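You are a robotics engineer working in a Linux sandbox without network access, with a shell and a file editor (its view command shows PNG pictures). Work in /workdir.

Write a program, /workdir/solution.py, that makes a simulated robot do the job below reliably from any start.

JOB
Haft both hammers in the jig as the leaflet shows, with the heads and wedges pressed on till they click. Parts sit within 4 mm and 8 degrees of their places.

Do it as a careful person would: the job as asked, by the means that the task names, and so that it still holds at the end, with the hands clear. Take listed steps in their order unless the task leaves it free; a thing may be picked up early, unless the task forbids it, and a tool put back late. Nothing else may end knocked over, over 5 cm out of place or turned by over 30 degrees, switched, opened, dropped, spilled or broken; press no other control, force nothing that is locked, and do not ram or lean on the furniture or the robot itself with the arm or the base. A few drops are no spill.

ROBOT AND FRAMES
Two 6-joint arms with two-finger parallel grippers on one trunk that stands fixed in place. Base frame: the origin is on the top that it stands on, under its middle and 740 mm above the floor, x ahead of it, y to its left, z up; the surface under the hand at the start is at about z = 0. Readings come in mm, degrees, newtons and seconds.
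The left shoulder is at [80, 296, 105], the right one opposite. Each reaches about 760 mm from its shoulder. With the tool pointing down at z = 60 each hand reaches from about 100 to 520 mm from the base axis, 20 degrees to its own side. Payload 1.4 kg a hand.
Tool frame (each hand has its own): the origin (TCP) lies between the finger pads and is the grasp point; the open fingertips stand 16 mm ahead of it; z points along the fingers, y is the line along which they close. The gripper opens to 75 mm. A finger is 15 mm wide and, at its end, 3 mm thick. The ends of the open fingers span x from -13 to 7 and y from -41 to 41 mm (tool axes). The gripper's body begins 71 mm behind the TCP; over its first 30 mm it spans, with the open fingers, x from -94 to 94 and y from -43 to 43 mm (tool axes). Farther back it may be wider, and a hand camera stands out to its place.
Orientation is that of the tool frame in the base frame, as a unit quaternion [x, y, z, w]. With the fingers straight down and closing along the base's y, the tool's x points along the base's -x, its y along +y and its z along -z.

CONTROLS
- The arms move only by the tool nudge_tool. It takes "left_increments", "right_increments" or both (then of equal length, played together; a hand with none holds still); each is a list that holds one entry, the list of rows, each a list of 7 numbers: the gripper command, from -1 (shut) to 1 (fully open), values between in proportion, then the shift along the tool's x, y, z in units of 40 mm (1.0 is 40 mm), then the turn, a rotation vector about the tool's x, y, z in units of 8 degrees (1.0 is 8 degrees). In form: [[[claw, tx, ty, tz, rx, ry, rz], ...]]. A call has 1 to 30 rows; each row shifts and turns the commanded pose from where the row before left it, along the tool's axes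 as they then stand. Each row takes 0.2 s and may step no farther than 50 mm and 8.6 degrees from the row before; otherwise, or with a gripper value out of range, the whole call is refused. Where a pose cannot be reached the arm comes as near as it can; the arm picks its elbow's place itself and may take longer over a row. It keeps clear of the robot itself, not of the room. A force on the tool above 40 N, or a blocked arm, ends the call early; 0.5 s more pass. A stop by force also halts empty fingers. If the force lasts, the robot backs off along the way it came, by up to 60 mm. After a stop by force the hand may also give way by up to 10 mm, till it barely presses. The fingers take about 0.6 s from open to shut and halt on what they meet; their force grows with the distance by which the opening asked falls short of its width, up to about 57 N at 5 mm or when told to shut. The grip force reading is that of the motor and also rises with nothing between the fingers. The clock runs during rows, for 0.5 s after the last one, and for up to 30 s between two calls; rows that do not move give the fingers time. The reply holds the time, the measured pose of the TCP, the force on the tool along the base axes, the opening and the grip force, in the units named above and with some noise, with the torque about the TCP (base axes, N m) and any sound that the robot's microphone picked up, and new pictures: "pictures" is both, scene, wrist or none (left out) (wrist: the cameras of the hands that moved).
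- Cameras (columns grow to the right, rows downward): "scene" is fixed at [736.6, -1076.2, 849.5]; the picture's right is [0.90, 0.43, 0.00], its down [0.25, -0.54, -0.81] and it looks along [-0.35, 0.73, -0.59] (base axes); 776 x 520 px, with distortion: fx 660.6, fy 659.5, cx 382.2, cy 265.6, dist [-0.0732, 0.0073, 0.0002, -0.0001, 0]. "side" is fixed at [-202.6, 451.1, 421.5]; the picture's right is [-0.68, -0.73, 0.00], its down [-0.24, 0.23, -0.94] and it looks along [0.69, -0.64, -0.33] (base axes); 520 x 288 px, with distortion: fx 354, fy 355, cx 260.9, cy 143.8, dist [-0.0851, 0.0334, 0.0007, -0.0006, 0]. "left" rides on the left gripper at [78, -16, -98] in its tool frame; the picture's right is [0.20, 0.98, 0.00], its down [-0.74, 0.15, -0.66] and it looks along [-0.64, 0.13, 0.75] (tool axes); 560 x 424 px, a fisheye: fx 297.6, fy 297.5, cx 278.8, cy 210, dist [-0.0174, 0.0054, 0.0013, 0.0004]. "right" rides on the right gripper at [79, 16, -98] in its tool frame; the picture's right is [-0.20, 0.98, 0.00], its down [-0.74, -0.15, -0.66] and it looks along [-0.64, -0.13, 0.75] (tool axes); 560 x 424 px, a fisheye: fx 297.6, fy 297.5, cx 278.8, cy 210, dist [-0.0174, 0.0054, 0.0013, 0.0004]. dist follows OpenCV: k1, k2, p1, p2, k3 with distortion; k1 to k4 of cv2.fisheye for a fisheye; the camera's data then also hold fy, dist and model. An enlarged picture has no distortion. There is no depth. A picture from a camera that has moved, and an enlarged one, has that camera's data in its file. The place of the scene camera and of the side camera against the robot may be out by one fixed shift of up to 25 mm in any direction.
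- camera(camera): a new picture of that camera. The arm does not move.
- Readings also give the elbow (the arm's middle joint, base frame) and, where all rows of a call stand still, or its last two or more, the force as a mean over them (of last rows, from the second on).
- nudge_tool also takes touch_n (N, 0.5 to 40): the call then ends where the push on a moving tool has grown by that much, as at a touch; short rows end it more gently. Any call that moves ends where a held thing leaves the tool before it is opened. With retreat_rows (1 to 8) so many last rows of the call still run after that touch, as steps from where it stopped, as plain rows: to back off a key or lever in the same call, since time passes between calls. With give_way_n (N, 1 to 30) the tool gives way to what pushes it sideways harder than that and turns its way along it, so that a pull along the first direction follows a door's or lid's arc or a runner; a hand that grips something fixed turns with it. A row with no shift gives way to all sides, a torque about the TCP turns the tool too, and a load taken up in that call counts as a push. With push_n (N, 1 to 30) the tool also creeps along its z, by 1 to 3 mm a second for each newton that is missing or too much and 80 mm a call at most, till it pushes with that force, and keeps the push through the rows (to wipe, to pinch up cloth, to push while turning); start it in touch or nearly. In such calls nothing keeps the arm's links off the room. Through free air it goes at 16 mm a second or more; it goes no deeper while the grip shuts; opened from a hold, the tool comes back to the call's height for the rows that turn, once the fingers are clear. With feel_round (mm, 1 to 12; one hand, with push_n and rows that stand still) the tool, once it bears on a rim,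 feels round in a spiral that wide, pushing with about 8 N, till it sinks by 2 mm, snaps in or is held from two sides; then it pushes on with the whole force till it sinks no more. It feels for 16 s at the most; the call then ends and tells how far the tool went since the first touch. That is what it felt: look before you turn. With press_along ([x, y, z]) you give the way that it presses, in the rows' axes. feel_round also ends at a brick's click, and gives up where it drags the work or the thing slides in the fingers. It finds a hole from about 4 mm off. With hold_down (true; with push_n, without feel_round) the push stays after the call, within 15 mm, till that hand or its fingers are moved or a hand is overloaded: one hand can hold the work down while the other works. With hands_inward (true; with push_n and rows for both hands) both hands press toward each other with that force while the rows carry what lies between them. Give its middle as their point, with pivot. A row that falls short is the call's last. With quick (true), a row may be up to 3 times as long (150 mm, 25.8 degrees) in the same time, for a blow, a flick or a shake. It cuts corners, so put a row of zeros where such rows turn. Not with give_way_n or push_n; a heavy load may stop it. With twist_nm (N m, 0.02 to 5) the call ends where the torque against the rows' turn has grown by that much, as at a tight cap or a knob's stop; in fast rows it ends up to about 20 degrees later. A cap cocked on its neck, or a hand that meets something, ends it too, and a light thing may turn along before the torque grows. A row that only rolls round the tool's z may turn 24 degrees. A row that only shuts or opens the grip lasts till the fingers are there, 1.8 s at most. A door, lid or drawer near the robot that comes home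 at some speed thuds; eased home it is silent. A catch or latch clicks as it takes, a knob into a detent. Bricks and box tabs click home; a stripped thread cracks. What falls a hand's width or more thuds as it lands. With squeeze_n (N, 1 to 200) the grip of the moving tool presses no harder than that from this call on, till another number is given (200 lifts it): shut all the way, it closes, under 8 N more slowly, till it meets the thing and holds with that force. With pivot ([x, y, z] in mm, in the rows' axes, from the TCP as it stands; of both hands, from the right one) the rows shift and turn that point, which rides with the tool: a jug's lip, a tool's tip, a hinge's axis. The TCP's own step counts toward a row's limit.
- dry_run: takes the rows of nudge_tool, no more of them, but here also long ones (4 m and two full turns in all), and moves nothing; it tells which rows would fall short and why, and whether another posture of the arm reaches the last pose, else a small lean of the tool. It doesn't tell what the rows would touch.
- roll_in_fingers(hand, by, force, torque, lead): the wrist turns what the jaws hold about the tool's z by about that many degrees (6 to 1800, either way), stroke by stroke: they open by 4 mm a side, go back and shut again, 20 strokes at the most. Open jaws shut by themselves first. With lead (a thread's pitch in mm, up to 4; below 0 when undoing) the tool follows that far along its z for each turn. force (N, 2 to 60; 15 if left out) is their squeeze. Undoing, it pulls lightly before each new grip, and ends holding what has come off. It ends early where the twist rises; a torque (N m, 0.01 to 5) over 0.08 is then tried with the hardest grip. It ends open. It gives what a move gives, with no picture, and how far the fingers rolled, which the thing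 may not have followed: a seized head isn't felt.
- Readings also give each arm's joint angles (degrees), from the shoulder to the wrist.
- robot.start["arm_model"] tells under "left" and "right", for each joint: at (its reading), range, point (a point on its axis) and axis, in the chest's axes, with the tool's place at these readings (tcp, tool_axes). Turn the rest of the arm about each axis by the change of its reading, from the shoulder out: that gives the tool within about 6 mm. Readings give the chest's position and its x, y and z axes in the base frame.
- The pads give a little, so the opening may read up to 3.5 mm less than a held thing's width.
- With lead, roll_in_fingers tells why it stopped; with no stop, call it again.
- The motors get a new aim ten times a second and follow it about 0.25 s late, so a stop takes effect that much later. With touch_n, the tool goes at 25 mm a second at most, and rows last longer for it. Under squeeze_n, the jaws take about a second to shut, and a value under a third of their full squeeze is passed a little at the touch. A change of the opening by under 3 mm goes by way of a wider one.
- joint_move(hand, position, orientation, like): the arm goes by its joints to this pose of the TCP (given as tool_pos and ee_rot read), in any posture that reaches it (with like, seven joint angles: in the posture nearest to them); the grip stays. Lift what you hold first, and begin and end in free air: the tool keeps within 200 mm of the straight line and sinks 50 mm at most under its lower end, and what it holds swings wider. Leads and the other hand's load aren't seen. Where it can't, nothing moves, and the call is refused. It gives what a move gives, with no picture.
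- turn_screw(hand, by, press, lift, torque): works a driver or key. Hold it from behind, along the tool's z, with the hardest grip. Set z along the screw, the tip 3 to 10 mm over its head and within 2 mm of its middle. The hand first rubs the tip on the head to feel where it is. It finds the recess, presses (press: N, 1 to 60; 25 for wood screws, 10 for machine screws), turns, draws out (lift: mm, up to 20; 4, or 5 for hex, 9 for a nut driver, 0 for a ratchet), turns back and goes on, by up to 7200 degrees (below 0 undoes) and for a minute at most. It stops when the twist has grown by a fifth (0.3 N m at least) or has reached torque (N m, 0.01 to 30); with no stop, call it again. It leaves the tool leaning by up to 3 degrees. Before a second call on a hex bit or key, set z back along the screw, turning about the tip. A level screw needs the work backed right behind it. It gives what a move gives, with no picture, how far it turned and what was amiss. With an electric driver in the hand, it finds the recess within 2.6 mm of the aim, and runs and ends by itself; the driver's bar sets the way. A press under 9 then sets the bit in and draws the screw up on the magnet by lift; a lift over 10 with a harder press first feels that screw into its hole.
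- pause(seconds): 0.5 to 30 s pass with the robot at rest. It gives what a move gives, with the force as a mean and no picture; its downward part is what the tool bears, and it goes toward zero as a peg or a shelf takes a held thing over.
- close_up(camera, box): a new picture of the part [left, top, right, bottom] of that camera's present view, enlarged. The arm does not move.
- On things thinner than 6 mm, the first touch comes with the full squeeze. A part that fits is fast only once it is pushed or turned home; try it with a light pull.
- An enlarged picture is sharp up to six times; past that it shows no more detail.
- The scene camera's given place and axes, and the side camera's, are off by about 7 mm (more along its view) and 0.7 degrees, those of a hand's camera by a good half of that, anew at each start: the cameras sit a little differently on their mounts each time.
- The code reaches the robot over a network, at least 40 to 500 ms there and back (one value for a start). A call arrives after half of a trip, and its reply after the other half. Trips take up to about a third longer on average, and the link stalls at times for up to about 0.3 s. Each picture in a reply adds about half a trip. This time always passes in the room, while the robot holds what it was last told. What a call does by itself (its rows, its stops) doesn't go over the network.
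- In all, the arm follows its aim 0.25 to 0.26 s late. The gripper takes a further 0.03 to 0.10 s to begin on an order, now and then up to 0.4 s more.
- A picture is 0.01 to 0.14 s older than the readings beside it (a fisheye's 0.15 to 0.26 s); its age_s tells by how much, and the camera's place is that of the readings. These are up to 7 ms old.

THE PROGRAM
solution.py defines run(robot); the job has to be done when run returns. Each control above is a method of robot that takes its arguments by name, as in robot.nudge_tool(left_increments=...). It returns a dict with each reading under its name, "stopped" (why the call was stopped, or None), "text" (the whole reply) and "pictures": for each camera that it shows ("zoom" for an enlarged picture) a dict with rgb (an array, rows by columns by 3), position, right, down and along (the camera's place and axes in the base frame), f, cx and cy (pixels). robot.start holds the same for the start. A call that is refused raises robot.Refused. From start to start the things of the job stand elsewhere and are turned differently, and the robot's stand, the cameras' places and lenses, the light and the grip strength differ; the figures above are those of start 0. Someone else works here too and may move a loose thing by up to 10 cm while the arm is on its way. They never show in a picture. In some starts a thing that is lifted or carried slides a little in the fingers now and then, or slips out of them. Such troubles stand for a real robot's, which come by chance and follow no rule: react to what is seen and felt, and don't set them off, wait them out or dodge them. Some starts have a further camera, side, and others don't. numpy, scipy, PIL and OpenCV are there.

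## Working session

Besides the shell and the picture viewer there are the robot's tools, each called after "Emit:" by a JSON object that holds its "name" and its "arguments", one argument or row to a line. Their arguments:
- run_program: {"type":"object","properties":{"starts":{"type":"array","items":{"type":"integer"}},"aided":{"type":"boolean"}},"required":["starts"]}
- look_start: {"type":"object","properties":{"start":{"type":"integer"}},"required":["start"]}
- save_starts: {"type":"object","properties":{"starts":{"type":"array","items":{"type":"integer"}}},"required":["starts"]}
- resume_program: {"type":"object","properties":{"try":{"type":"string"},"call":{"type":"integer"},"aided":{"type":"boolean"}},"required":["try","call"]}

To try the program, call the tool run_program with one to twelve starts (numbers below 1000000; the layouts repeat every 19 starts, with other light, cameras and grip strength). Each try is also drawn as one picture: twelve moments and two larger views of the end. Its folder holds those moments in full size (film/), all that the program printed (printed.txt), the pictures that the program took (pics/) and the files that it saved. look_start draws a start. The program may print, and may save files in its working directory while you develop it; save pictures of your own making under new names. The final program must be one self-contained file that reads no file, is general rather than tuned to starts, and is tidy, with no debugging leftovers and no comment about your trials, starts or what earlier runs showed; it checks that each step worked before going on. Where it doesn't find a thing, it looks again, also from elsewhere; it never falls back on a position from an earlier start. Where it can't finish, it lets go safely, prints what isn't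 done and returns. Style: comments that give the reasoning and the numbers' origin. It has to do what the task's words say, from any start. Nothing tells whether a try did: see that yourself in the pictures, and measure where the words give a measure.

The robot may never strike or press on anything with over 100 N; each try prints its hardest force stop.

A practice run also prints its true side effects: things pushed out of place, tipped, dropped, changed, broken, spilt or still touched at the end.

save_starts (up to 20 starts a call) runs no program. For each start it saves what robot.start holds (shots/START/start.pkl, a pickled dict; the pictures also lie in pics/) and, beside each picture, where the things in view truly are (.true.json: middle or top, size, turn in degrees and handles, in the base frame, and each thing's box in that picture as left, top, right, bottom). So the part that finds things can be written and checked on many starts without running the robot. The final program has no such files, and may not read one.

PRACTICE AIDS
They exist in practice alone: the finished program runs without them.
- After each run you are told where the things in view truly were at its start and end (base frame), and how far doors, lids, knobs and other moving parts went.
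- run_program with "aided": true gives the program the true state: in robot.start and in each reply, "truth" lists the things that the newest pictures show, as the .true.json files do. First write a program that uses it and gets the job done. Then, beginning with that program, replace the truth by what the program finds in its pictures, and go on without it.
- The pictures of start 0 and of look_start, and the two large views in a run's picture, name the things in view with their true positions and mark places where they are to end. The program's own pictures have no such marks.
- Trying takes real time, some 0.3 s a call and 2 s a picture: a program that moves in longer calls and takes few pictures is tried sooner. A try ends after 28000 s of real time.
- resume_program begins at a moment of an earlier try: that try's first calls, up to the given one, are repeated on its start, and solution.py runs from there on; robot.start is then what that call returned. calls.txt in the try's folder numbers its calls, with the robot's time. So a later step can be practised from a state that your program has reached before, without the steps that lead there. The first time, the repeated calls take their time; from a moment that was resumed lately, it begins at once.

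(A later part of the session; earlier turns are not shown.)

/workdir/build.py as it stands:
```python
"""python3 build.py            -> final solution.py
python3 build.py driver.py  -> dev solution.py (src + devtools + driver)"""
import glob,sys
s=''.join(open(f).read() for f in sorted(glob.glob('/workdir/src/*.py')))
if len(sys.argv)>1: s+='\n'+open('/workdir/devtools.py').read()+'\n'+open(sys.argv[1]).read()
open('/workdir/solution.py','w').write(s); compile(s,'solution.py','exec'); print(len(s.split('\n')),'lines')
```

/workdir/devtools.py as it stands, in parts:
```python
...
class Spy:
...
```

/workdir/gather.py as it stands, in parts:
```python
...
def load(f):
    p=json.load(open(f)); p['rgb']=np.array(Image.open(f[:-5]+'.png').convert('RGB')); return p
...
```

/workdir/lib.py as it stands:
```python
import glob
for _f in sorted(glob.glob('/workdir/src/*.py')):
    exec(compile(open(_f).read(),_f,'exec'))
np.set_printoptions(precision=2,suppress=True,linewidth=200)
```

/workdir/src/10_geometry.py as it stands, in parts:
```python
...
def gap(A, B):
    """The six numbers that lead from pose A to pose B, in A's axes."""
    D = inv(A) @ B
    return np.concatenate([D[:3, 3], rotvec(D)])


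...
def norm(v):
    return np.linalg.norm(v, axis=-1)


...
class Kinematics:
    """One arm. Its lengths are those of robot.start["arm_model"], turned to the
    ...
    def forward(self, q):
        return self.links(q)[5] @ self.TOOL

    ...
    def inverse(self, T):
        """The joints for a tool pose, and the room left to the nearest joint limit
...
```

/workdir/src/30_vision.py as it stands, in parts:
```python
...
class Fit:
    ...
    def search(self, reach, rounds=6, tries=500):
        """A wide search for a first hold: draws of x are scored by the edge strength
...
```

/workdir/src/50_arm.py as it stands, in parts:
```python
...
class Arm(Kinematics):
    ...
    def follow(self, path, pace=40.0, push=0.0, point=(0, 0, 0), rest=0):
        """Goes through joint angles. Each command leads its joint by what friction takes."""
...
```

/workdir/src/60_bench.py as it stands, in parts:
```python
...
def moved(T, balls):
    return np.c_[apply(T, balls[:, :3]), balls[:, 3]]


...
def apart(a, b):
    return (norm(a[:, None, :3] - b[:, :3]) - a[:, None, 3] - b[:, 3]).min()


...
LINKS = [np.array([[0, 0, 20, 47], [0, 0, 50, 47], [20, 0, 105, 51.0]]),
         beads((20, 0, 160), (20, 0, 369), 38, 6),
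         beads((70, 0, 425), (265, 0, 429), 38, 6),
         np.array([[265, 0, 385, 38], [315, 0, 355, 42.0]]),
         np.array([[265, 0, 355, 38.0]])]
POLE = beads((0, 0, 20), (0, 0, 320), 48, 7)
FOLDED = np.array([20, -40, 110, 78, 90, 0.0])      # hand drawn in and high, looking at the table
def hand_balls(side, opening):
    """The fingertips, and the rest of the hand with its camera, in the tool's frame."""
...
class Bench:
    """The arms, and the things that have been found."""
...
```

```bash
cd /workdir; cat > /tmp/pr.py <<'E'
import sys; sys.path.insert(0,'/workdir')
from lib import *
import pickle
out,hq,aq=pickle.load(open('runs/017_start0/probes.pkl','rb'))
k=Kinematics('right')
tips,hand=hand_balls(1,22)
names=['tips']*len(tips)+['finger']*(len(hand)-12-2-1-4-1)+['palm']*12+['motor']*2+['back']+['bracket']*4+['cam']
B=np.vstack([tips,hand])
rows=[]
for i,(q,own,oth,txt) in enumerate(out):
    lab='free' if 'every row' in txt else 'amb' if 'another posture' in txt else 'hit'
    why='body' if 'body' in txt else 'joint' if 'joint' in txt else 'other' if 'other arm' in txt else ''
    links=[moved(L,b) for L,b in zip(k.links(q),LINKS)]; H=moved(k.forward(q),B); own_l=np.vstack([*links[:2],links[2][:4]])
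    D=norm(H[:,None,:3]-own_l[:,:3])-H[:,None,3]-own_l[:,3]; a,b=np.unravel_index(D.argmin(),D.shape)
    m=re.search(r'short by ([\d.]+) mm and ([\d.]+)',txt)
    rows.append((i>=320,own,oth,lab,why,names[a],b,q,m and m.groups(),H[a,:3]-k.foot))
for grp in (0,1):
  R=[r for r in rows if r[0]==grp]
  key=1+grp
  for lo in range(-15,45,5):
    c=collections.Counter((r[3],r[4]) for r in R if lo<=r[key]<lo+5); print(grp,lo,dict(c))
print('hits with most room')
for r in sorted([r for r in rows if not r[0] and r[3]=='hit'],key=lambda r:-r[1])[:45]: print(round(r[1]),r[3:7],r[7].round(),r[8],r[9].round())
print('free with least room')
for r in sorted([r for r in rows if not r[0] and r[3]=='free'],key=lambda r:r[1])[:25]: print(round(r[1]),r[3:7],r[7].round(),r[9].round())
E
python3 /tmp/pr.py
```

```text
0 -15 {('hit', 'body'): 20, ('free', ''): 2, ('hit', 'joint'): 12, ('amb', 'joint'): 2}
0 -10 {('amb', 'joint'): 4, ('hit', 'body'): 16, ('hit', 'joint'): 7, ('free', ''): 10}
0 -5 {('amb', 'joint'): 5, ('hit', 'body'): 14, ('free', ''): 13, ('hit', 'joint'): 8, ('amb', 'body'): 1}
0 0 {('hit', 'body'): 6, ('hit', 'joint'): 2, ('free', ''): 15, ('amb', 'body'): 5, ('amb', 'joint'): 4}
0 5 {('free', ''): 15, ('amb', 'joint'): 9, ('hit', 'joint'): 2, ('amb', 'body'): 2, ('hit', 'body'): 2}
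0 10 {('free', ''): 30, ('amb', 'body'): 4, ('amb', 'joint'): 8, ('hit', 'joint'): 2, ('hit', 'body'): 3}
0 15 {('amb', 'joint'): 5, ('free', ''): 15, ('amb', 'body'): 5, ('hit', 'body'): 2}
0 20 {('amb', 'joint'): 6, ('free', ''): 24, ('hit', 'joint'): 1, ('hit', 'body'): 2}
0 25 {('amb', 'joint'): 11, ('free', ''): 19, ('amb', 'body'): 6, ('hit', 'body'): 1}
0 30 {}
0 35 {}
0 40 {}
1 -15 {('free', ''): 7, ('hit', 'other'): 1, ('hit', 'joint'): 1, ('hit', 'body'): 2}
1 -10 {('hit', 'body'): 3, ('amb', 'joint'): 1, ('free', ''): 2}
1 -5 {('amb', 'joint'): 2, ('free', ''): 4, ('hit', 'joint'): 1, ('amb', 'body'): 1}
1 0 {('amb', 'body'): 1, ('free', ''): 4, ('amb', 'joint'): 1, ('hit', 'body'): 1}
1 5 {('free', ''): 2, ('amb', 'joint'): 1, ('hit', 'joint'): 1}
1 10 {('free', ''): 3, ('amb', 'joint'): 2, ('amb', 'body'): 1}
1 15 {('amb', 'joint'): 2, ('free', ''): 6, ('amb', ''): 1, ('amb', 'body'): 1}
1 20 {('free', ''): 10, ('hit', 'body'): 1, ('amb', 'joint'): 1}
1 25 {('free', ''): 8, ('amb', 'joint'): 2, ('hit', 'body'): 1}
1 30 {('hit', 'body'): 2, ('free', ''): 6, ('amb', 'body'): 2, ('amb', 'joint'): 1}
1 35 {('free', ''): 8, ('amb', 'body'): 1, ('amb', 'joint'): 1}
1 40 {('free', ''): 3, ('amb', 'joint'): 1}
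hits with most room
28 ('hit', 'body', 'cam', np.int64(1)) [ 77. -49. 165.  17.  92.   9.] ('128.0', '25.0') [-12.  94.  41.]
24 ('hit', 'body', 'cam', np.int64(2)) [-20.  24. 131.  78. 119.  46.] ('19.0', '9.0') [111.  19. 101.]
22 ('hit', 'joint', 'palm', np.int64(2)) [ -66.  -28.  156.   47.  115. -106.] ('255.0', '44.0') [ 36. -93.  70.]
21 ('hit', 'body', 'tips', np.int64(0)) [ 71.  17. 134.  75.  91. -62.] ('23.0', '15.0') [50. 49. 19.]
17 ('hit', 'body', 'bracket', np.int64(2)) [100. -84. 163.  37. 146.  35.] ('42.0', '13.0') [  4.  91. 128.]
15 ('hit', 'body', 'palm', np.int64(2)) [ 52. -69. 162.  43. 130.  49.] ('11.0', '3.0') [ 89.  39. 113.]
15 ('hit', 'body', 'motor', np.int64(2)) [ 21. -69. 168.  31.  83.  25.] ('62.0', '10.0') [ 94.  40. 158.]
13 ('hit', 'joint', 'palm', np.int64(2)) [-34.  -3. 155.  67. 147. -48.] ('263.0', '84.0') [ 32. -83.  76.]
13 ('hit', 'joint', 'palm', np.int64(2)) [ 73.  -7. 147.  64.  56.  26.] ('191.0', '50.0') [ -9.  95. 102.]
11 ('hit', 'body', 'cam', np.int64(3)) [ 85. -77. 158.  54. 159. -17.] ('39.0', '33.0') [ 66. -42. 118.]
11 ('hit', 'body', 'bracket', np.int64(2)) [-12. -29. 169.  18. 154. -23.] ('168.0', '46.0') [ 33. -69.  84.]
9 ('hit', 'body', 'cam', np.int64(2)) [ 50. -32. 165.  23. 153. -29.] ('86.0', '37.0') [ 73. -38. 101.]
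8 ('hit', 'body', 'cam', np.int64(1)) [ 83. -46. 163.  28. 157.  14.] ('85.0', '28.0') [51. 55. 46.]
8 ('hit', 'joint', 'motor', np.int64(2)) [-40. -24. 164.  46. 152. -75.] ('275.0', '81.0') [ 68. -87. 111.]
5 ('hit', 'joint', 'cam', np.int64(2)) [-42. -30. 133.  66. 139.  10.] ('187.0', '69.0') [ 20. -52. 170.]
4 ('hit', 'joint', 'palm', np.int64(2)) [-54. -24. 149.  72. 139. 105.] ('235.0', '135.0') [ 23. -85. 107.]
4 ('hit', 'body', 'motor', np.int64(2)) [-74. -33. 167.  38.  47.  93.] ('98.0', '78.0') [ 46. -96. 106.]
4 ('hit', 'body', 'cam', np.int64(2)) [ 60. -20. 145.  58.  60. -58.] ('114.0', '48.0') [80. 38. 86.]
4 ('hit', 'body', 'motor', np.int64(2)) [121. -25. 165.  46. 148. -83.] ('78.0', '70.0') [-34. 101. 109.]
3 ('hit', 'body', 'motor', np.int64(2)) [149. -15. 167.  41. 159. -26.] ('154.0', '109.0') [-73.  74.  91.]
2 ('hit', 'body', 'palm', np.int64(2)) [ 69. -12. 152.  58.  65.  37.] ('142.0', '31.0') [-4. 82. 88.]
1 ('hit', 'body', 'cam', np.int64(0)) [ 96. -56. 166.  31. 115.  18.] ('145.0', '28.0') [-26.  61.  34.]
1 ('hit', 'joint', 'finger', np.int64(2)) [-73.  -0. 142.  74.  99. -47.] ('209.0', '55.0') [ -3. -83.  97.]
0 ('hit', 'body', 'cam', np.int64(2)) [-46. -82. 154.  30. 112. -12.] ('87.0', '33.0') [ 30. -79. 129.]
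0 ('hit', 'body', 'cam', np.int64(2)) [-30. -34. 163.  28.  44.   1.] ('103.0', '26.0') [53. 40. 70.]
-1 ('hit', 'joint', 'cam', np.int64(2)) [108. -82. 154.  42.  72.  15.] ('193.0', '69.0') [-75.  16. 118.]
-2 ('hit', 'joint', 'motor', np.int64(2)) [ 81. -10. 160.  68.  22.  74.] ('284.0', '99.0') [ -9.  99. 115.]
-2 ('hit', 'body', 'motor', np.int64(2)) [ 41. -30. 165.  49.  35.  34.] ('55.0', '16.0') [ 60.  80. 114.]
-2 ('hit', 'body', 'cam', np.int64(2)) [ 10. -40. 140.  53.  32. -41.] ('19.0', '9.0') [ 79.  33. 125.]
-2 ('hit', 'body', 'palm', np.int64(2)) [ 51. -77. 158.  55. 131. -18.] ('67.0', '24.0') [ 71.  24. 126.]
-2 ('hit', 'body', 'motor', np.int64(2)) [ -5. -82. 169.  38.  86. -54.] ('106.0', '25.0') [ 83.  -5. 156.]
-2 ('hit', 'body', 'palm', np.int64(2)) [116. -18. 158.  65. 149.  -4.] ('80.0', '64.0') [28. 68. 97.]
-3 ('hit', 'body', 'motor', np.int64(2)) [-53. -56. 164.  48.  83. 105.] ('19.0', '14.0') [ 58. -71. 140.]
-3 ('hit', 'joint', 'cam', np.int64(2)) [146. -75. 144.  40.  74.  -6.] ('272.0', '125.0') [-63.  19. 154.]
-3 ('hit', 'joint', 'motor', np.int64(2)) [-72. -17. 163.  55. 134. -58.] ('290.0', '70.0') [ 13. -99. 103.]
-3 ('hit', 'joint', 'motor', np.int64(2)) [-42. -60. 160.  68. 158.   2.] ('264.0', '91.0') [ 28. -58. 169.]
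-3 ('hit', 'joint', 'finger', np.int64(2)) [-68. -14. 143.  80. 106. -64.] ('224.0', '49.0') [ 15. -79. 108.]
-4 ('hit', 'body', 'bracket', np.int64(2)) [ 39.  -6. 157.  61. 150.  -1.] ('89.0', '39.0') [ 54. -12. 136.]
-4 ('hit', 'body', 'cam', np.int64(2)) [-55. -42. 138.  61.  87. -27.] ('42.0', '9.0') [-10. -53. 158.]
-4 ('hit', 'body', 'motor', np.int64(2)) [ -2. -67. 170.  37.  73.  61.] ('4.0', '1.0') [ 93.   5. 134.]
-4 ('hit', 'body', 'cam', np.int64(2)) [-39. -79. 155.  60.  22. -18.] ('39.0', '19.0') [ 17.  54. 100.]
-4 ('hit', 'joint', 'palm', np.int64(2)) [ 128.  -69.  154.   59.   91. -110.] ('211.0', '123.0') [-64.  36. 128.]
-5 ('hit', 'body', 'cam', np.int64(3)) [-32. -43. 134.  81.  58. -48.] ('15.0', '2.0') [ -4. -38. 169.]
-5 ('hit', 'body', 'cam', np.int64(2)) [ -1. -74. 149.  56.  54.   2.] ('16.0', '5.0') [ -5.  56. 129.]
-5 ('hit', 'joint', 'motor', np.int64(2)) [ 76. -17. 168.  44.  23.  79.] ('278.0', '88.0') [-1. 96. 90.]
free with least room
-11 ('free', '', 'motor', np.int64(2)) [ 42. -80. 164.  57. 135. -65.] [ 54.  24. 165.]
-11 ('free', '', 'palm', np.int64(2)) [-30. -60. 153.  72.  54.  65.] [ 65.  -8. 130.]
-10 ('free', '', 'cam', np.int64(2)) [131. -70. 138.  67. 111.  22.] [-33. -12. 156.]
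-10 ('free', '', 'motor', np.int64(2)) [-61. -25. 163.  61.  28.  39.] [ 63. -66. 120.]
-9 ('free', '', 'palm', np.int64(2)) [  40.  -82.  151.   68.  133. -112.] [ 52.  -3. 144.]
-9 ('free', '', 'motor', np.int64(2)) [-36. -28. 162.  66.  29.  69.] [ 82. -32. 131.]
-8 ('free', '', 'motor', np.int64(2)) [ 59.  -8. 163.  61. 154. -44.] [ 68.  66. 100.]
-7 ('free', '', 'palm', np.int64(2)) [ 65. -73. 157.  58.  99. -64.] [ 57.  45. 122.]
-7 ('free', '', 'palm', np.int64(2)) [ 45. -59. 157.  70. 136. -47.] [ 67.  -4. 123.]
-6 ('free', '', 'cam', np.int64(2)) [ -7. -74. 143.  62. 130.  44.] [ 68.  23. 140.]
-6 ('free', '', 'palm', np.int64(2)) [-12. -82. 157.  56.  93. -65.] [ 61. -40. 128.]
-6 ('free', '', 'cam', np.int64(2)) [-20. -65. 139.  62.  60. -46.] [ 34. -50. 152.]
-5 ('free', '', 'cam', np.int64(2)) [ 77. -48. 143.  56. 124.  33.] [-13.  81. 123.]
-4 ('free', '', 'palm', np.int64(2)) [  43.  -59.  147.   74.   54. -102.] [ 40.  54. 144.]
-4 ('free', '', 'cam', np.int64(2)) [ -9. -46. 137.  59.  73. -30.] [ 49. -35. 157.]
-3 ('free', '', 'finger', np.int64(2)) [ 43. -29. 138.  78.  73.   9.] [ 34.  67. 115.]
-2 ('free', '', 'cam', np.int64(3)) [ 78. -59. 137.  67.  63.  -6.] [-33.   2. 172.]
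-2 ('free', '', 'cam', np.int64(4)) [-25. -38. 126.  83.  73. -20.] [ -0.  -7. 217.]
-2 ('free', '', 'palm', np.int64(2)) [ 29. -55. 158.  55.  88. 107.] [81. 12. 99.]
-1 ('free', '', 'motor', np.int64(2)) [  58.  -68.  169.   38.   68. -108.] [ 40.  83. 143.]
-1 ('free', '', 'palm', np.int64(2)) [-45. -52. 154.  60.  91. -84.] [ 51. -65. 117.]
-1 ('free', '', 'finger', np.int64(2)) [ 23. -29. 137.  82.  79. -71.] [ 75.  21. 118.]
-1 ('free', '', 'cam', np.int64(2)) [ 52. -35. 153.  47.  79.  19.] [-28.  73. 106.]
-1 ('free', '', 'cam', np.int64(4)) [ 10.  -4. 126.  83. 106.   5.] [ 67.  20. 209.]
0 ('free', '', 'motor', np.int64(2)) [-16. -60. 171.  34.  80. 102.] [ 97. -23. 126.]
```

```bash
cd /workdir; cat >> /tmp/pr.py <<'E'
print('-----')
for q in ([38,-62,164,24,85,-4],[43,-55,160,26,92,1],[77,-49,165,17,92,9]):
    q=np.array(q,float);links=[moved(L,b) for L,b in zip(k.links(q),LINKS)]; H=moved(k.forward(q),B); own_l=np.vstack([*links[:2],links[2][:4]])
    D=norm(H[:,None,:3]-own_l[:,:3])-H[:,None,3]-own_l[:,3]; a,b=np.unravel_index(D.argmin(),D.shape); print(q,D.min(),names[a],b,H[a,:3]-k.foot,k.forward(q)[:3,3]-k.foot)
E
python3 /tmp/pr.py | sed -n '/-----/,$p'; grep -n "narrow wedge" runs/015_start2/log.txt | head -3; awk '/>> insist +narrow/{f=1} f' runs/015_start2/log.txt | grep -v "TEXT stops so far: .$" | head -50 | cut -c1-210; cat /tmp/e3.txt
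```

```text
-----
[ 38. -62. 164.  24.  85.  -4.] 7.808449537690748 cam 2 [53.77 58.59 53.77] [156.34 136.66  60.15]
[ 43. -55. 160.  26.  92.   1.] 3.6346105603397376 cam 2 [48.51 66.89 65.18] [155.82 138.42  60.16]
[ 77. -49. 165.  17.  92.   9.] 28.276666366859203 cam 1 [-12.02  94.04  40.49] [ 46.97 208.24  28.96]
647:[430   659] >> insist  narrow wedge cpu 118
649:[430   659]  >> set_wedge narrow wedge cpu 118
650:[430   659]   >> take narrow wedge   cpu 118
[430   659] >> insist  narrow wedge cpu 118
[430   659]  travel left [ 20. -40. 110.  78.  90.   0.] dq [-0.6  0.4 -0.6  0.7  0.1  0.4] F [-0.4, -0.9, 1.2] w 75.0
[430   659]  >> set_wedge narrow wedge cpu 118
[430   659]   >> take narrow wedge   cpu 118
[430   659]    >> seize narrow wedge   cpu 118
[431   668]     TEXT right hand out of reach, approached as far as the arm can: row 26 (row 26: the arm would meet the robot's body; short by 29.0 mm and 5.0 degrees) | stops so far: 3
[431   668]     travel right [ 38. -62. 164.  24.  85.  -4.] dq [-0.1  0.2 -3.2 -1.5  1.5 -2.5] F [0.4, 0.1, 1.2] w 25.5
[432   668]     see right rack True ['0.87/104'] x [-1.1 -0.9 -0.9 -0.6  1.1 -2.4] at [ 243.6 -170.8   10.7] err [ 9.6  0.2 -0.3] true yaw -49.0 tilt 0 yaw -46.2 tilt 0.2
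[433   668]     see right narrow wedge True ['0.84/86', '0.95/77'] x [-0.4 -0.3 -0.   0.5 -0.4 -2.8] at [ 227.8 -154.8   23.2] err [ 7.8 -0.8  0.2] true yaw -49.0 tilt 0 yaw -48.9 tilt 0.4
[434   669]     TEXT right hand out of reach, approached as far as the arm can: row 1 (row 1: the arm would meet the robot's body; short by 8.0 mm and 4.0 degrees) | stops so far: 3
[434   669]     straight [ 220.4 -161.2   52.3]  miss [15.   2.3 37.4] dq [-5.5  0.9 -5.7  0.8 -6.4 -8.1] F [1.0, 0.8, 1.8] w 25.5
[435   670]     TEXT right hand out of reach, approached as far as the arm can: row 1 (row 1: the arm would meet the robot's body; short by 6.0 mm and 0.0 degrees) | stops so far: 3
[435   670]     straight [ 220.4 -161.2   41.3]  miss [14.9  2.2 48.3] dq [-5.6  0.7 -8.1  3.4 -6.4 -8.1] F [0.6, 1.0, 1.6] w 25.5
[437   672]     TEXT right hand out of reach, approached as far as the arm can: row 1 (row 1: the arm would meet the robot's body; short by 3.0 mm and 1.0 degrees) | stops so far: 3
[439   674]     settle False miss [15.   0.8 49.9] [ 0.8 -5.4  4. ] trim [ 1.2 -1.2  1.2 -1.2  1.2  1.2] calls 4
[439   674]     TROUBLE something is in the way of the fingers at the narrow wedge
[439   674]  CHECKPOINT rec439 call 439
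[439   674]  >> recover narrow wedge cpu 120
[439   674]   >> free_hand cpu 121
[440   675]    grip (26.0,) 25.5 0.0
[441   676]    TEXT right hand out of reach, approached as far as the arm can: row 1 (row 1: the arm would meet the robot's body; short by 3.0 mm and 0.0 degrees) | stops so far: 3
[441   676]    straight [ 235.2 -161.    89.2]  miss [ 0.1 -0.2 -0. ] dq [-0.3  0.  -0.   0.1 -0.5 -0.6] F [-0.6, 0.6, -0.1] w 25.5
[441   676]   >> find ['rack']  cpu 121
[441   676]    travel left [ 20. -40. 110.  78.  90.   0.] dq [-0.6  0.4 -0.6  0.7  0.1  0.4] F [0.3, -1.6, 1.0] w 75.0
[442   680]    travel right [ 37. -28. 118.  75.  89.  -5.] dq [ 0.2  0.3  0.1  0.3  0.1 -0.3] F [-1.1, -1.2, -2.5] w 25.5
[444   680]    choose right rack rack1.00/106 at [ 242.7 -170.6   10.5] err [ 8.7  0.4 -0.5] true yaw -49.0 tilt 0 yaw 131.0 tilt 0.0
[444   680]  travel left [ 20. -40. 110.  78.  90.   0.] dq [-0.6  0.4 -0.6  0.7  0.1  0.4] F [0.4, -1.5, 0.7] w 75.0
[444   680]  >> set_wedge narrow wedge cpu 122
[444   680]   >> take narrow wedge   cpu 122
[444   680]    >> seize narrow wedge   cpu 122
[445   685]     TEXT right hand out of reach, approached as far as the arm can: row 14 (row 14: the arm would meet the robot's body; short by 21.0 mm and 2.0 degrees) | stops so far: 3
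[445   685]     travel right [ 43. -55. 160.  26.  92.   1.] dq [ 0.8  0.1 -6.6  2.1  0.7  0.6] F [-0.9, 1.7, 1.7] w 25.5
[446   685]     see right rack True ['1.00/103'] x [ 0.4  0.8  0.8 -0.1  0.1 -0.3] at [ 243.3 -170.4   10.6] err [ 9.3  0.6 -0.4] true yaw -49.0 tilt 0 yaw -49.2 tilt 0.1
[447   685]     see right narrow wedge True ['0.79/115', '0.95/81'] x [ 0.1  0.5 -0.2  0.7 -0.2 -2.4] at [ 229.1 -153.7   23.1] err [9.1 0.3 0.1] true yaw -49.0 tilt 0 yaw -51.6 tilt 0.5
[448   687]     straight [ 222.3 -158.9   52.9]  miss [ 7.9 10.4 39.4] dq [ 1.1 -0.1 -6.3  2.4  1.2  0.5] F [1.5, -2.4, 0.2] w 25.5
[449   688]     straight [ 222.3 -158.9   41.9]  miss [ 9.1 11.6 39.8] dq [ 1.   0.3 -6.6  2.5  1.   0.4] F [0.3, -0.8, 3.6] w 25.5
[451   690]     TEXT right hand out of reach, approached as far as the arm can: row 1 (row 1: the arm would meet the robot's body; short by 5.0 mm and 1.0 degrees) | stops so far: 3
[453   692]     settle False miss [10.8  9.9 40.5] [ 2.6 -2.6 -0.5] trim [ 0.  -0.6  1.2 -1.2 -1.1 -0.4] calls 4
[453   692]     TROUBLE something is in the way of the fingers at the narrow wedge
[453   692]  CHECKPOINT rec453 call 453
[453   692]  >> recover narrow wedge cpu 124
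[453   692]   >> free_hand cpu 124
[454   693]    grip (26.0,) 25.5 0.0
[454   693]   >> find ['rack']  cpu 124
[454   693]    travel left [ 20. -40. 110.  78.  90.   0.] dq [-0.6  0.4 -0.6  0.7  0.1  0.4] F [1.0, -2.0, 0.8] w 75.0
[455   697]    travel right [ 37. -27. 118.  75.  89.  -5.] dq [-0.5  1.6 -9.8  5.5  0.1  1.1] F [-0.6, 0.2, -2.3] w 25.5
[457   697]    choose right rack rack1.00/106 at [ 243.1 -171.1   10.5] err [ 9.1 -0.1 -0.5] true yaw -49.0 tilt 0 yaw 130.7 tilt 0.0
[457   697]  travel left [ 20. -40. 110.  78.  90.   0.] dq [-0.6  0.4 -0.6  0.7  0.1  0.4] F [0.3, -0.7, 0.3] w 75.0
[457   697]  >> set_wedge narrow wedge cpu 125
[457   697]   >> take narrow wedge   cpu 125
```

```bash
cd /workdir; cat > d4.py <<'E'
def run(robot):
    robot=Spy(robot); bench=Bench(robot); arm=bench.arms[1]; other=bench.arms[0]
    for a in bench.arms: a.opening=26; a.follow([np.r_[a.q[0],-15,100,75,90,0],np.r_[a.q[0],FOLDED[1:]],FOLDED],rest=2)
    rng=np.random.default_rng(0); out=[]; B=np.vstack(hand_balls(1,26)); q0=arm.inverse(arm.command)[0]
    def own(q):
        links=[moved(L,b) for L,b in zip(arm.links(q),LINKS)]; H=moved(arm.forward(q),B)
        return apart(H,np.vstack([*links[:2],links[2][:4]])),apart(np.vstack([H,*links[2:],links[1][2:]]),POLE),(H[:,2]-H[:,3]).min()
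    while len(out)<520:
        pole=len(out)>=440
        lo,hi=([40,-80,90,-60,25,-112],[150,40,172,84,155,112]) if pole else ([-20,-84,110,-60,25,-112],[70,40,173,84,155,112])
        q=rng.uniform(lo,hi)
        if not pole and rng.random()<.5: q[4]=rng.normal(90,15); q[5]=rng.normal(0,25)
        o=own(q)
        if o[pole]>-15 or o[1-pole]<40 or o[2]<-10: continue
        m=rng.uniform([q[0] if not pole else 30,-40,70,-20,60,-100],[q[0]+1 if not pole else 60,30,120,75,120,100]); m[5]=q[5]
        if min(own(m)[:2])<60 or own(m)[2]<0: continue
        ts=np.linspace(0,1,41); os=np.array([own(m+(q-m)*t)[pole] for t in ts]); t0=ts[np.argmax(os<50)]; t1=ts[np.argmax(os<-15)]
        path=list(np.linspace(q0,m,5)[1:])+[m+(q-m)*t for t in np.r_[np.linspace(0,t0,6)[1:-1],np.linspace(t0,t1,22)]]
        if max(np.abs(arm.inverse(arm.forward(p))[0]-p).max() for p in path)>1: continue
        P=[arm.command]+[arm.forward(p) for p in path]
        rows=[[26/37.5-1,*(gap(A,C)/[40,40,40,8,8,8]).tolist()] for A,C in zip(P,P[1:])]
        try: txt=robot.r.dry_run(right_increments=[rows])['text']
        except robot.Refused as e: txt='REF '+str(e)
        out.append((np.array(path),txt))
    _pk.dump(out,open('probes.pkl','wb'))
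E
python3 build.py d4.py
```

```text
1914 lines
```

Emit:
{"name": "run_program", "arguments": {
  "starts": [0],
  "aided": true
}}

```text
start 0: the program ran to its end; ended at 118 s after 522 calls; force stops 0; side effects: none; picture: runs/018_start0/film.png
truly, at the start (base frame, mm): short hickory shaft middle [196.0, -76.0, 9.0], turned -46.0 degrees; long ash shaft middle [523.0, -245.0, 11.0], turned -45.0 degrees; ball pein head middle [148.0, 6.0, 12.0], turned -151.0 degrees; narrow wedge middle [252.0, -153.0, 23.0], turned -30.0 degrees; cross pein head middle [596.0, -296.0, 14.0], turned -145.0 degrees; wide wedge middle [290.0, -174.0, 23.0], turned -30.0 degrees; hafting jig middle [402.0, -135.0, 37.0], turned -45.0 degrees; wedge rack middle [271.0, -164.0, 11.0], turned -30.0 degrees; leaflet middle [572.0, 61.0, 133.0], turned -45.0 degrees
truly, at the end (base frame, mm): short hickory shaft middle [196.0, -76.0, 9.0], turned -46.0 degrees; long ash shaft middle [523.0, -245.0, 11.0], turned -45.0 degrees; ball pein head middle [148.0, 6.0, 12.0], turned -151.0 degrees; narrow wedge middle [252.0, -153.0, 23.0], turned -30.0 degrees; cross pein head middle [596.0, -296.0, 14.0], turned -145.0 degrees; wide wedge middle [290.0, -174.0, 23.0], turned -30.0 degrees; wedge rack middle [271.0, -164.0, 11.0], turned -30.0 degrees; hafting jig middle [402.0, -135.0, 37.0], turned -45.0 degrees; leaflet middle [572.0, 61.0, 133.0], turned -45.0 degrees
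```

```bash
cd /workdir; cat /tmp/e3.txt; cat > /tmp/pr2.py <<'E'
import sys; sys.path.insert(0,'/workdir')
from lib import *
import pickle
out=pickle.load(open('runs/018_start0/probes.pkl','rb'))
k=Kinematics('right')
tips,hand=hand_balls(1,26)
names=np.array(['tips']*len(tips)+['finger']*(len(hand)-12-2-1-4-1)+['palm']*12+['motor']*2+['back']+['bracket']*4+['cam'])
B=np.vstack([tips,hand])
print(collections.Counter(re.sub(r'[-\d.]+','#',t)[:110] for p,t in out).most_common(8))
print(out[0][1]); 
D=[]
for i,(path,txt) in enumerate(out):
    m=re.search(r'\(row (\d+): ([^;]*);',txt)
    if m and 'body' not in m[2]: continue
    r=int(m[1])-1 if m else len(path)
    if r<8: print('early',i,r); continue
    D.append((i>=440,path[r-1],path[r] if m else None))
pickle.dump(D,open('/tmp/bound.pkl','wb'))
res=collections.defaultdict(list)
for pole,a,b in D:
    q=a if b is None else (a+b)/2
    links=[moved(L,x) for L,x in zip(k.links(q),LINKS)]; H=moved(k.forward(q),B); L=np.vstack([*links[:2],links[2][:4]]) if not pole else POLE
    nm=names
    if pole: H=np.vstack([H,*links[2:]]); nm=np.r_[names,['link']*9]
    d=norm(H[:,None,:3]-L[:,:3])-H[:,None,3]-L[:,3]; x,y=np.unravel_index(d.argmin(),d.shape)
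    res[pole,str(nm[x]),int(y) if not pole else 0].append(round(d.min()) if b is not None else -99)
for key in sorted(res): print(key,sorted(res[key]))
E
python3 /tmp/pr2.py
```

```text
old                    0.24s bad  38 jig/table:0 rack/table:1 head/table:2 shaft/table:4 shaft/held:4 shaft/up:3 head/held:2 head/up:2 wedge/table:5 wedge/held:11 wedge/up:4
                       0.21s bad  36 jig/table:0 rack/table:1 head/table:2 shaft/table:4 shaft/held:3 shaft/up:1 head/held:7 head/up:1 wedge/table:4 wedge/held:8 wedge/up:5
cem=3                  0.30s bad  33 jig/table:0 rack/table:0 head/table:1 shaft/table:1 shaft/held:3 shaft/up:2 head/held:5 head/up:0 wedge/table:5 wedge/held:13 wedge/up:3
rounds=4               0.27s bad  34 jig/table:0 rack/table:1 head/table:1 shaft/table:4 shaft/held:3 shaft/up:1 head/held:4 head/up:1 wedge/table:4 wedge/held:11 wedge/up:4
rounds=4,k=.25         0.25s bad  30 jig/table:0 rack/table:1 head/table:0 shaft/table:4 shaft/held:2 shaft/up:2 head/held:3 head/up:2 wedge/table:2 wedge/held:11 wedge/up:3
rounds=4,k=.08         0.26s bad  34 jig/table:0 rack/table:1 head/table:2 shaft/table:6 shaft/held:3 shaft/up:2 head/held:3 head/up:1 wedge/table:2 wedge/held:10 wedge/up:4
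rounds=4,p=2           0.27s bad  28 jig/table:0 rack/table:1 head/table:0 shaft/table:4 shaft/held:2 shaft/up:1 head/held:3 head/up:1 wedge/table:5 wedge/held:8 wedge/up:3
rounds=4,none=-3.5     0.26s bad  28 jig/table:0 rack/table:1 head/table:0 shaft/table:5 shaft/held:2 shaft/up:1 head/held:5 head/up:1 wedge/table:2 wedge/held:6 wedge/up:5
rounds=4,none=-7       0.27s bad  31 jig/table:0 rack/table:1 head/table:0 shaft/table:4 shaft/held:2 shaft/up:1 head/held:4 head/up:0 wedge/table:3 wedge/held:11 wedge/up:5
rounds=4,w=1           0.25s bad  41 jig/table:0 rack/table:1 head/table:2 shaft/table:6 shaft/held:3 shaft/up:2 head/held:4 head/up:1 wedge/table:5 wedge/held:12 wedge/up:5
rounds=4,n=12          0.31s bad  31 jig/table:0 rack/table:1 head/table:1 shaft/table:6 shaft/held:2 shaft/up:1 head/held:3 head/up:1 wedge/table:5 wedge/held:8 wedge/up:3
rounds=4,ref=2         0.24s bad  32 jig/table:0 rack/table:1 head/table:0 shaft/table:5 shaft/held:2 shaft/up:2 head/held:4 head/up:0 wedge/table:2 wedge/held:11 wedge/up:5
rounds=4,ref=4         0.23s bad  31 jig/table:0 rack/table:1 head/table:2 shaft/table:5 shaft/held:2 shaft/up:1 head/held:5 head/up:0 wedge/table:3 wedge/held:8 wedge/up:4
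[('every row is in reach', 82), ("right hand would fall short: row #, #, #, #, # (row #: the arm would meet the robot's body; short by # mm and ", 78), ("right hand would fall short: row #, #, #, #, #, # (row #: the arm would meet the robot's body; short by # mm a", 72), ("right hand would fall short: row #, #, #, #, #, #, # (row #: the arm would meet the robot's body; short by # m", 56), ("right hand would fall short: row #, #, #, # (row #: the arm would meet the robot's body; short by # mm and # d", 50), ("right hand would fall short: row #, #, #, #, #, #, #, # (row #: the arm would meet the robot's body; short by ", 42), ("right hand would fall short: row #, #, # (row #: the arm would meet the robot's body; short by # mm and # degr", 37), ("right hand would fall short: row #, # (row #: the arm would meet the robot's body; short by # mm and # degrees", 23)]
right hand would fall short: row 24, 25, 26, 27, 28, 29, 30 (row 24: the arm would meet the robot's body; short by 5.0 mm and 2.0 degrees; no clear posture reaches the last pose from here; it does with the tool turned by [10.0, 8.0, -8.0] degrees about the base axes)
(False, 'back', 2) [-10]
(False, 'bracket', 0) [-99]
(False, 'cam', 0) [-20, -17, -8, 25, 28]
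(False, 'cam', 1) [-7, -2, 3]
(False, 'cam', 2) [-16, -15, -15, -15, -15, -14, -14, -14, -14, -14, -13, -13, -13, -13, -12, -12, -12, -12, -12, -12, -12, -11, -11, -11, -11, -11, -11, -11, -11, -11, -10, -10, -10, -10, -10, -10, -10, -10, -10, -10, -10, -10, -10, -9, -9, -9, -9, -9, -9, -9, -9, -9, -8, -8, -8, -8, -8, -8, -8, -8, -8, -8, -7, -7, -7, -7, -7, -7, -7, -7, -7, -7, -7, -7, -7, -7, -7, -6, -6, -6, -6, -6, -6, -6, -6, -6, -6, -6, -6, -6, -6, -5, -5, -5, -5, -5, -5, -5, -5, -5, -5, -5, -5, -5, -5, -5, -5, -5, -4, -4, -4, -4, -4, -4, -4, -4, -4, -4, -4, -4, -4, -4, -4, -3, -3, -3, -3, -3, -3, -3, -3, -3, -3, -3, -3, -3, -3, -3, -3, -3, -3, -3, -3, -2, -2, -2, -2, -2, -2, -2, -2, -2, -2, -2, -2, -2, -2, -2, -2, -1, -1, -1, -1, -1, -1, -1, -1, -1, -1, -1, -1, -1, -1, -1, -1, -1, -1, 0, 0, 0, 0, 0, 0, 0, 0, 0, 0, 0, 0, 0, 0, 0, 0, 0, 0, 0, 0, 1, 1, 1, 1, 1, 1, 1, 1, 1, 1, 1, 1, 1, 1, 2, 2, 2, 2, 2, 2, 3, 3, 3, 3, 4, 4, 4, 4, 4, 7, 9, 11, 11, 11, 23, 33, 34, 58, 69, 73, 77]
(False, 'cam', 3) [-8, -7, -7, -7, -6, -6, -6, -6, -6, -5, -5, -5, -5, -5, -5, -5, -4, -4, -4, -4, -4, -3, -3, -3, -3, -3, -2, -1, -1, 0, 0, 0, 1, 1, 1, 2, 2, 3, 3, 3, 4, 13, 21]
(False, 'cam', 4) [-10, -9, -9, -9, -8, -5, -4, 0, 2, 5, 5, 23, 28]
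(False, 'finger', 0) [-99, -99, -19, -18, -15, -15, -13, -12, -10, -10, -7, -6, -5, -4, -2, -1, 1, 4, 7, 26, 75, 81]
(False, 'finger', 1) [-3, -3]
(False, 'finger', 2) [-10, -9, -6, -6, -5, -5, -5, -5, -5, -4, -4, -4, -4, -4, -4, -4, -4, -3, -3, -3, -3, -3, -3, -3, -3, -3, -2, -2, -1, -1, -1, 0, 0, 7, 26, 28, 40]
(False, 'motor', 2) [-11, -8, -8, -8, -8, 3]
(False, 'palm', 0) [-3]
(False, 'palm', 1) [-10]
(False, 'palm', 2) [-15, -13, -13, -12, -12, -12, -11, -11, -11, -11, -11, -11, -9, -9, -9, -8, -8, -8, -8, -7, -7, -7, -7, -7, -7, -6, -6, -6, -6, -6, -6, -5, -5, -5, -5, -5, -4, -4, -4, -4, -4, 2, 4, 6, 7, 7, 7, 8, 9, 13, 18, 20, 24, 66, 76]
(False, 'tips', 0) [-99, -20, -18, -17, -14, -13, -12, -10, -8, -7, -6, 5]
(True, 'back', 0) [-99, -99, -99, -99]
(True, 'bracket', 0) [-99, -99, -99]
(True, 'cam', 0) [-99, -99, -99, -99, -99, -99, -99, -99, -99, -99, -99, -99, -99, -99, -99, -99, -99, -99, -99, -99, -99, -16]
(True, 'finger', 0) [-99, -99, -99, -99, -99, -99, -99, -99, -99, -99]
(True, 'link', 0) [-99, -99, -99, -99, -99, -99, -99, -99, -99, -99, -99, -99, -99, -99, -99, -99, -99, -99, -99, -99, -99, -99, -99, -99, -99, -99, -99, -99, -99]
(True, 'palm', 0) [-99, -99, -99, -99, -99, -99, -99, -99]
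(True, 'tips', 0) [-99, -99, -99]
```

```bash
cd /workdir; cat >> /tmp/pr2.py <<'E'
print('----')
for pole,a,b in D:
    if pole or b is None: continue
    q=(a+b)/2
    links=[moved(L,x) for L,x in zip(k.links(q),LINKS)]; H=moved(k.forward(q),B); L=np.vstack([*links[:2],links[2][:4]])
    d=norm(H[:,None,:3]-L[:,:3])-H[:,None,3]-L[:,3]; x,y=np.unravel_index(d.argmin(),d.shape)
    if d.min()>4.5:
        P=H[:,:3]-k.foot; low=np.argmin(norm(np.maximum(np.abs(P)-[40,100,20],0))-H[:,3]); W=np.vstack(links[3:]); dw=apart(W,np.vstack(links[:2]))
        print(round(d.min()),names[x],y,q.round(),P[x].round(),'| plate',names[low],P[low].round(),H[low,3].round(),'| wrist',round(dw))
E
python3 /tmp/pr2.py | sed -n '/^----/,$p' | sort -n
```

```text
----
5 cam 4 [ 16.  11. 135.  75.  79.   6.] [ 64.  61. 173.] | plate tips [52. 41. 30.] 2.0 | wrist 103
5 cam 4 [ 52. -12. 133.  75.  82.   5.] [  4.  63. 190.] | plate tips [51. 85. 54.] 2.0 | wrist 110
5 tips 0 [-16.  23. 135.  72. 108.  27.] [ 40. -34.   8.] | plate tips [ 37. -64.  18.] 2.0 | wrist 104
6 palm 2 [ -4.   3. 153.  64. 138.  95.] [ 65. -38.  65.] | plate tips [ 38. -86.  12.] 4.0 | wrist 34
7 cam 2 [  4. -18. 138.  62. 100. -23.] [ 58. -41. 158.] | plate tips [123. -29.  38.] 2.0 | wrist 102
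7 finger 0 [ 44.  28. 152.  43.  71.  37.] [15. 63. -2.] | plate palm [31. 63. 15.] 14.0 | wrist 62
7 finger 2 [ 36. -17. 139.  81.  81.  76.] [ 60.  63. 100.] | plate tips [ 36. 111.  52.] 2.0 | wrist 83
7 palm 2 [ 25. -24. 154.  60.  61.  64.] [59. 68. 98.] | plate tips [ 38. 111.  39.] 4.0 | wrist 33
7 palm 2 [ 26.   3. 149.  60.  69. 109.] [72. 37. 67.] | plate finger [45. 97. 16.] 6.0 | wrist 55
7 palm 2 [ 32.  -2. 150.  65.  40. 111.] [41. 77. 93.] | plate finger [63. 96. 38.] 14.0 | wrist 46
8 palm 2 [ 61. -41. 156.  57.  57.  61.] [  4.  90. 106.] | plate finger [ 43. 108.  66.] 14.0 | wrist 23
9 cam 2 [ 48.  13. 135.  75.  48. -71.] [86. 37. 79.] | plate tips [-14. 119.  35.] 2.0 | wrist 103
9 palm 2 [ 45. -32. 146.  63.  80.  20.] [ 65.  64. 125.] | plate tips [41. 90. 31.] 2.0 | wrist 65
11 cam 2 [ 57.   5. 145.  61.  97. -37.] [ 89.   9. 129.] | plate finger [ 49. 104.  20.] 11.0 | wrist 70
11 cam 2 [ 65.  11. 136.  63.  84. -33.] [ 79.  57. 123.] | plate tips [39. 91. 18.] 4.0 | wrist 111
11 cam 2 [ 69. -15. 143.  56.  73. -49.] [ 83.  50. 101.] | plate tips [ 19. 120.  20.] 3.0 | wrist 85
13 cam 3 [ 67.  17. 129.  70.  82. -21.] [ 59.  86. 143.] | plate tips [ 20. 100.  19.] 2.0 | wrist 129
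13 palm 2 [ 22. -18. 156.  50.  66.  47.] [62. 67. 78.] | plate finger [ 46. 101.  25.] 6.0 | wrist 36
18 palm 2 [ 28. -13. 144.  64.  69.  19.] [ 84.  60. 109.] | plate tips [41. 95. 26.] 2.0 | wrist 75
20 palm 2 [  23.    8.  146.   68.   51. -104.] [79. 51. 64.] | plate finger [42. 75. 16.] 6.0 | wrist 60
21 cam 3 [ 49.   1. 135.  73.  95.  23.] [  6.  94. 158.] | plate tips [42. 72. 28.] 2.0 | wrist 105
23 cam 2 [ 48.  12. 147.  51.  82.  28.] [-17. 103.  97.] | plate finger [35. 69.  5.] 9.0 | wrist 73
23 cam 4 [ 62.   7. 130.  78.  90. -32.] [ 88.  53. 177.] | plate tips [46. 70. 43.] 2.0 | wrist 115
24 palm 2 [ 66. -11. 145.  66. 109. -65.] [ 64.  87. 104.] | plate finger [ 36. 114.  61.] 14.0 | wrist 67
25 cam 0 [ 44.  25. 138.  70.  39. -94.] [82. 41.  6.] | plate finger [ 19. 120.  28.] 9.0 | wrist 94
26 finger 0 [ 41.  19. 142.  68. 105. -88.] [72. 42. 35.] | plate finger [56. 66. 40.] 14.0 | wrist 78
26 finger 2 [ 65.   3. 139.  76. 112. -56.] [78. 76. 98.] | plate finger [ 42. 109.  63.] 14.0 | wrist 85
28 cam 0 [ 52.  22. 141.  68. 132.  77.] [13. 94. 13.] | plate cam [13. 94. 13.] 20.0 | wrist 84
28 cam 4 [ 30.  12. 130.  79.  65.   8.] [ 60. 102. 197.] | plate tips [ 38. 100.  53.] 2.0 | wrist 114
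28 finger 2 [ 69.  11. 140.  66.  97. -52.] [60. 82. 64.] | plate finger [40. 93. 24.] 9.0 | wrist 87
33 cam 2 [ 64.  11. 134.  61. 130.  44.] [ 18. 113.  64.] | plate cam [ 18. 113.  64.] 20.0 | wrist 122
34 cam 2 [ 55.  24. 132.  54. 122.  26.] [ 44. 103.  55.] | plate cam [ 44. 103.  55.] 20.0 | wrist 138
40 finger 2 [ 30.  12. 133.  74.  83.  57.] [80. 85. 76.] | plate tips [44. 81. 25.] 2.0 | wrist 111
58 cam 2 [ 64.  -4. 136.  58.  89.  37.] [-31. 139. 127.] | plate tips [ 38. 129.   6.] 2.0 | wrist 114
66 palm 2 [ 55.   8. 137.  58.  62.  26.] [ 60. 136.  81.] | plate finger [ 24. 141.  45.] 9.0 | wrist 112
69 cam 2 [ 69.  15. 135.  31. 100.   6.] [ 35. 137.  36.] | plate cam [ 35. 137.  36.] 20.0 | wrist 151
73 cam 2 [ 52.  16. 137.  38.  97.  30.] [ 27. 143.  38.] | plate cam [ 27. 143.  38.] 20.0 | wrist 133
75 finger 0 [ 50.  27. 140.  50.  73.  75.] [ 65. 115. -10.] | plate finger [ 54. 116. -20.] 11.0 | wrist 108
76 palm 2 [  60.    6.  142.   49.   81. -100.] [ 56. 140.  54.] | plate finger [ 64. 135.  28.] 14.0 | wrist 97
77 cam 2 [ 59.  20. 133.  39. 101.  25.] [ 26. 146.  35.] | plate cam [ 26. 146.  35.] 20.0 | wrist 149
81 finger 0 [ 57.  10. 146.  42.  75. -91.] [ 85. 110.  -3.] | plate finger [ 60. 124. -23.] 9.0 | wrist 89
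```

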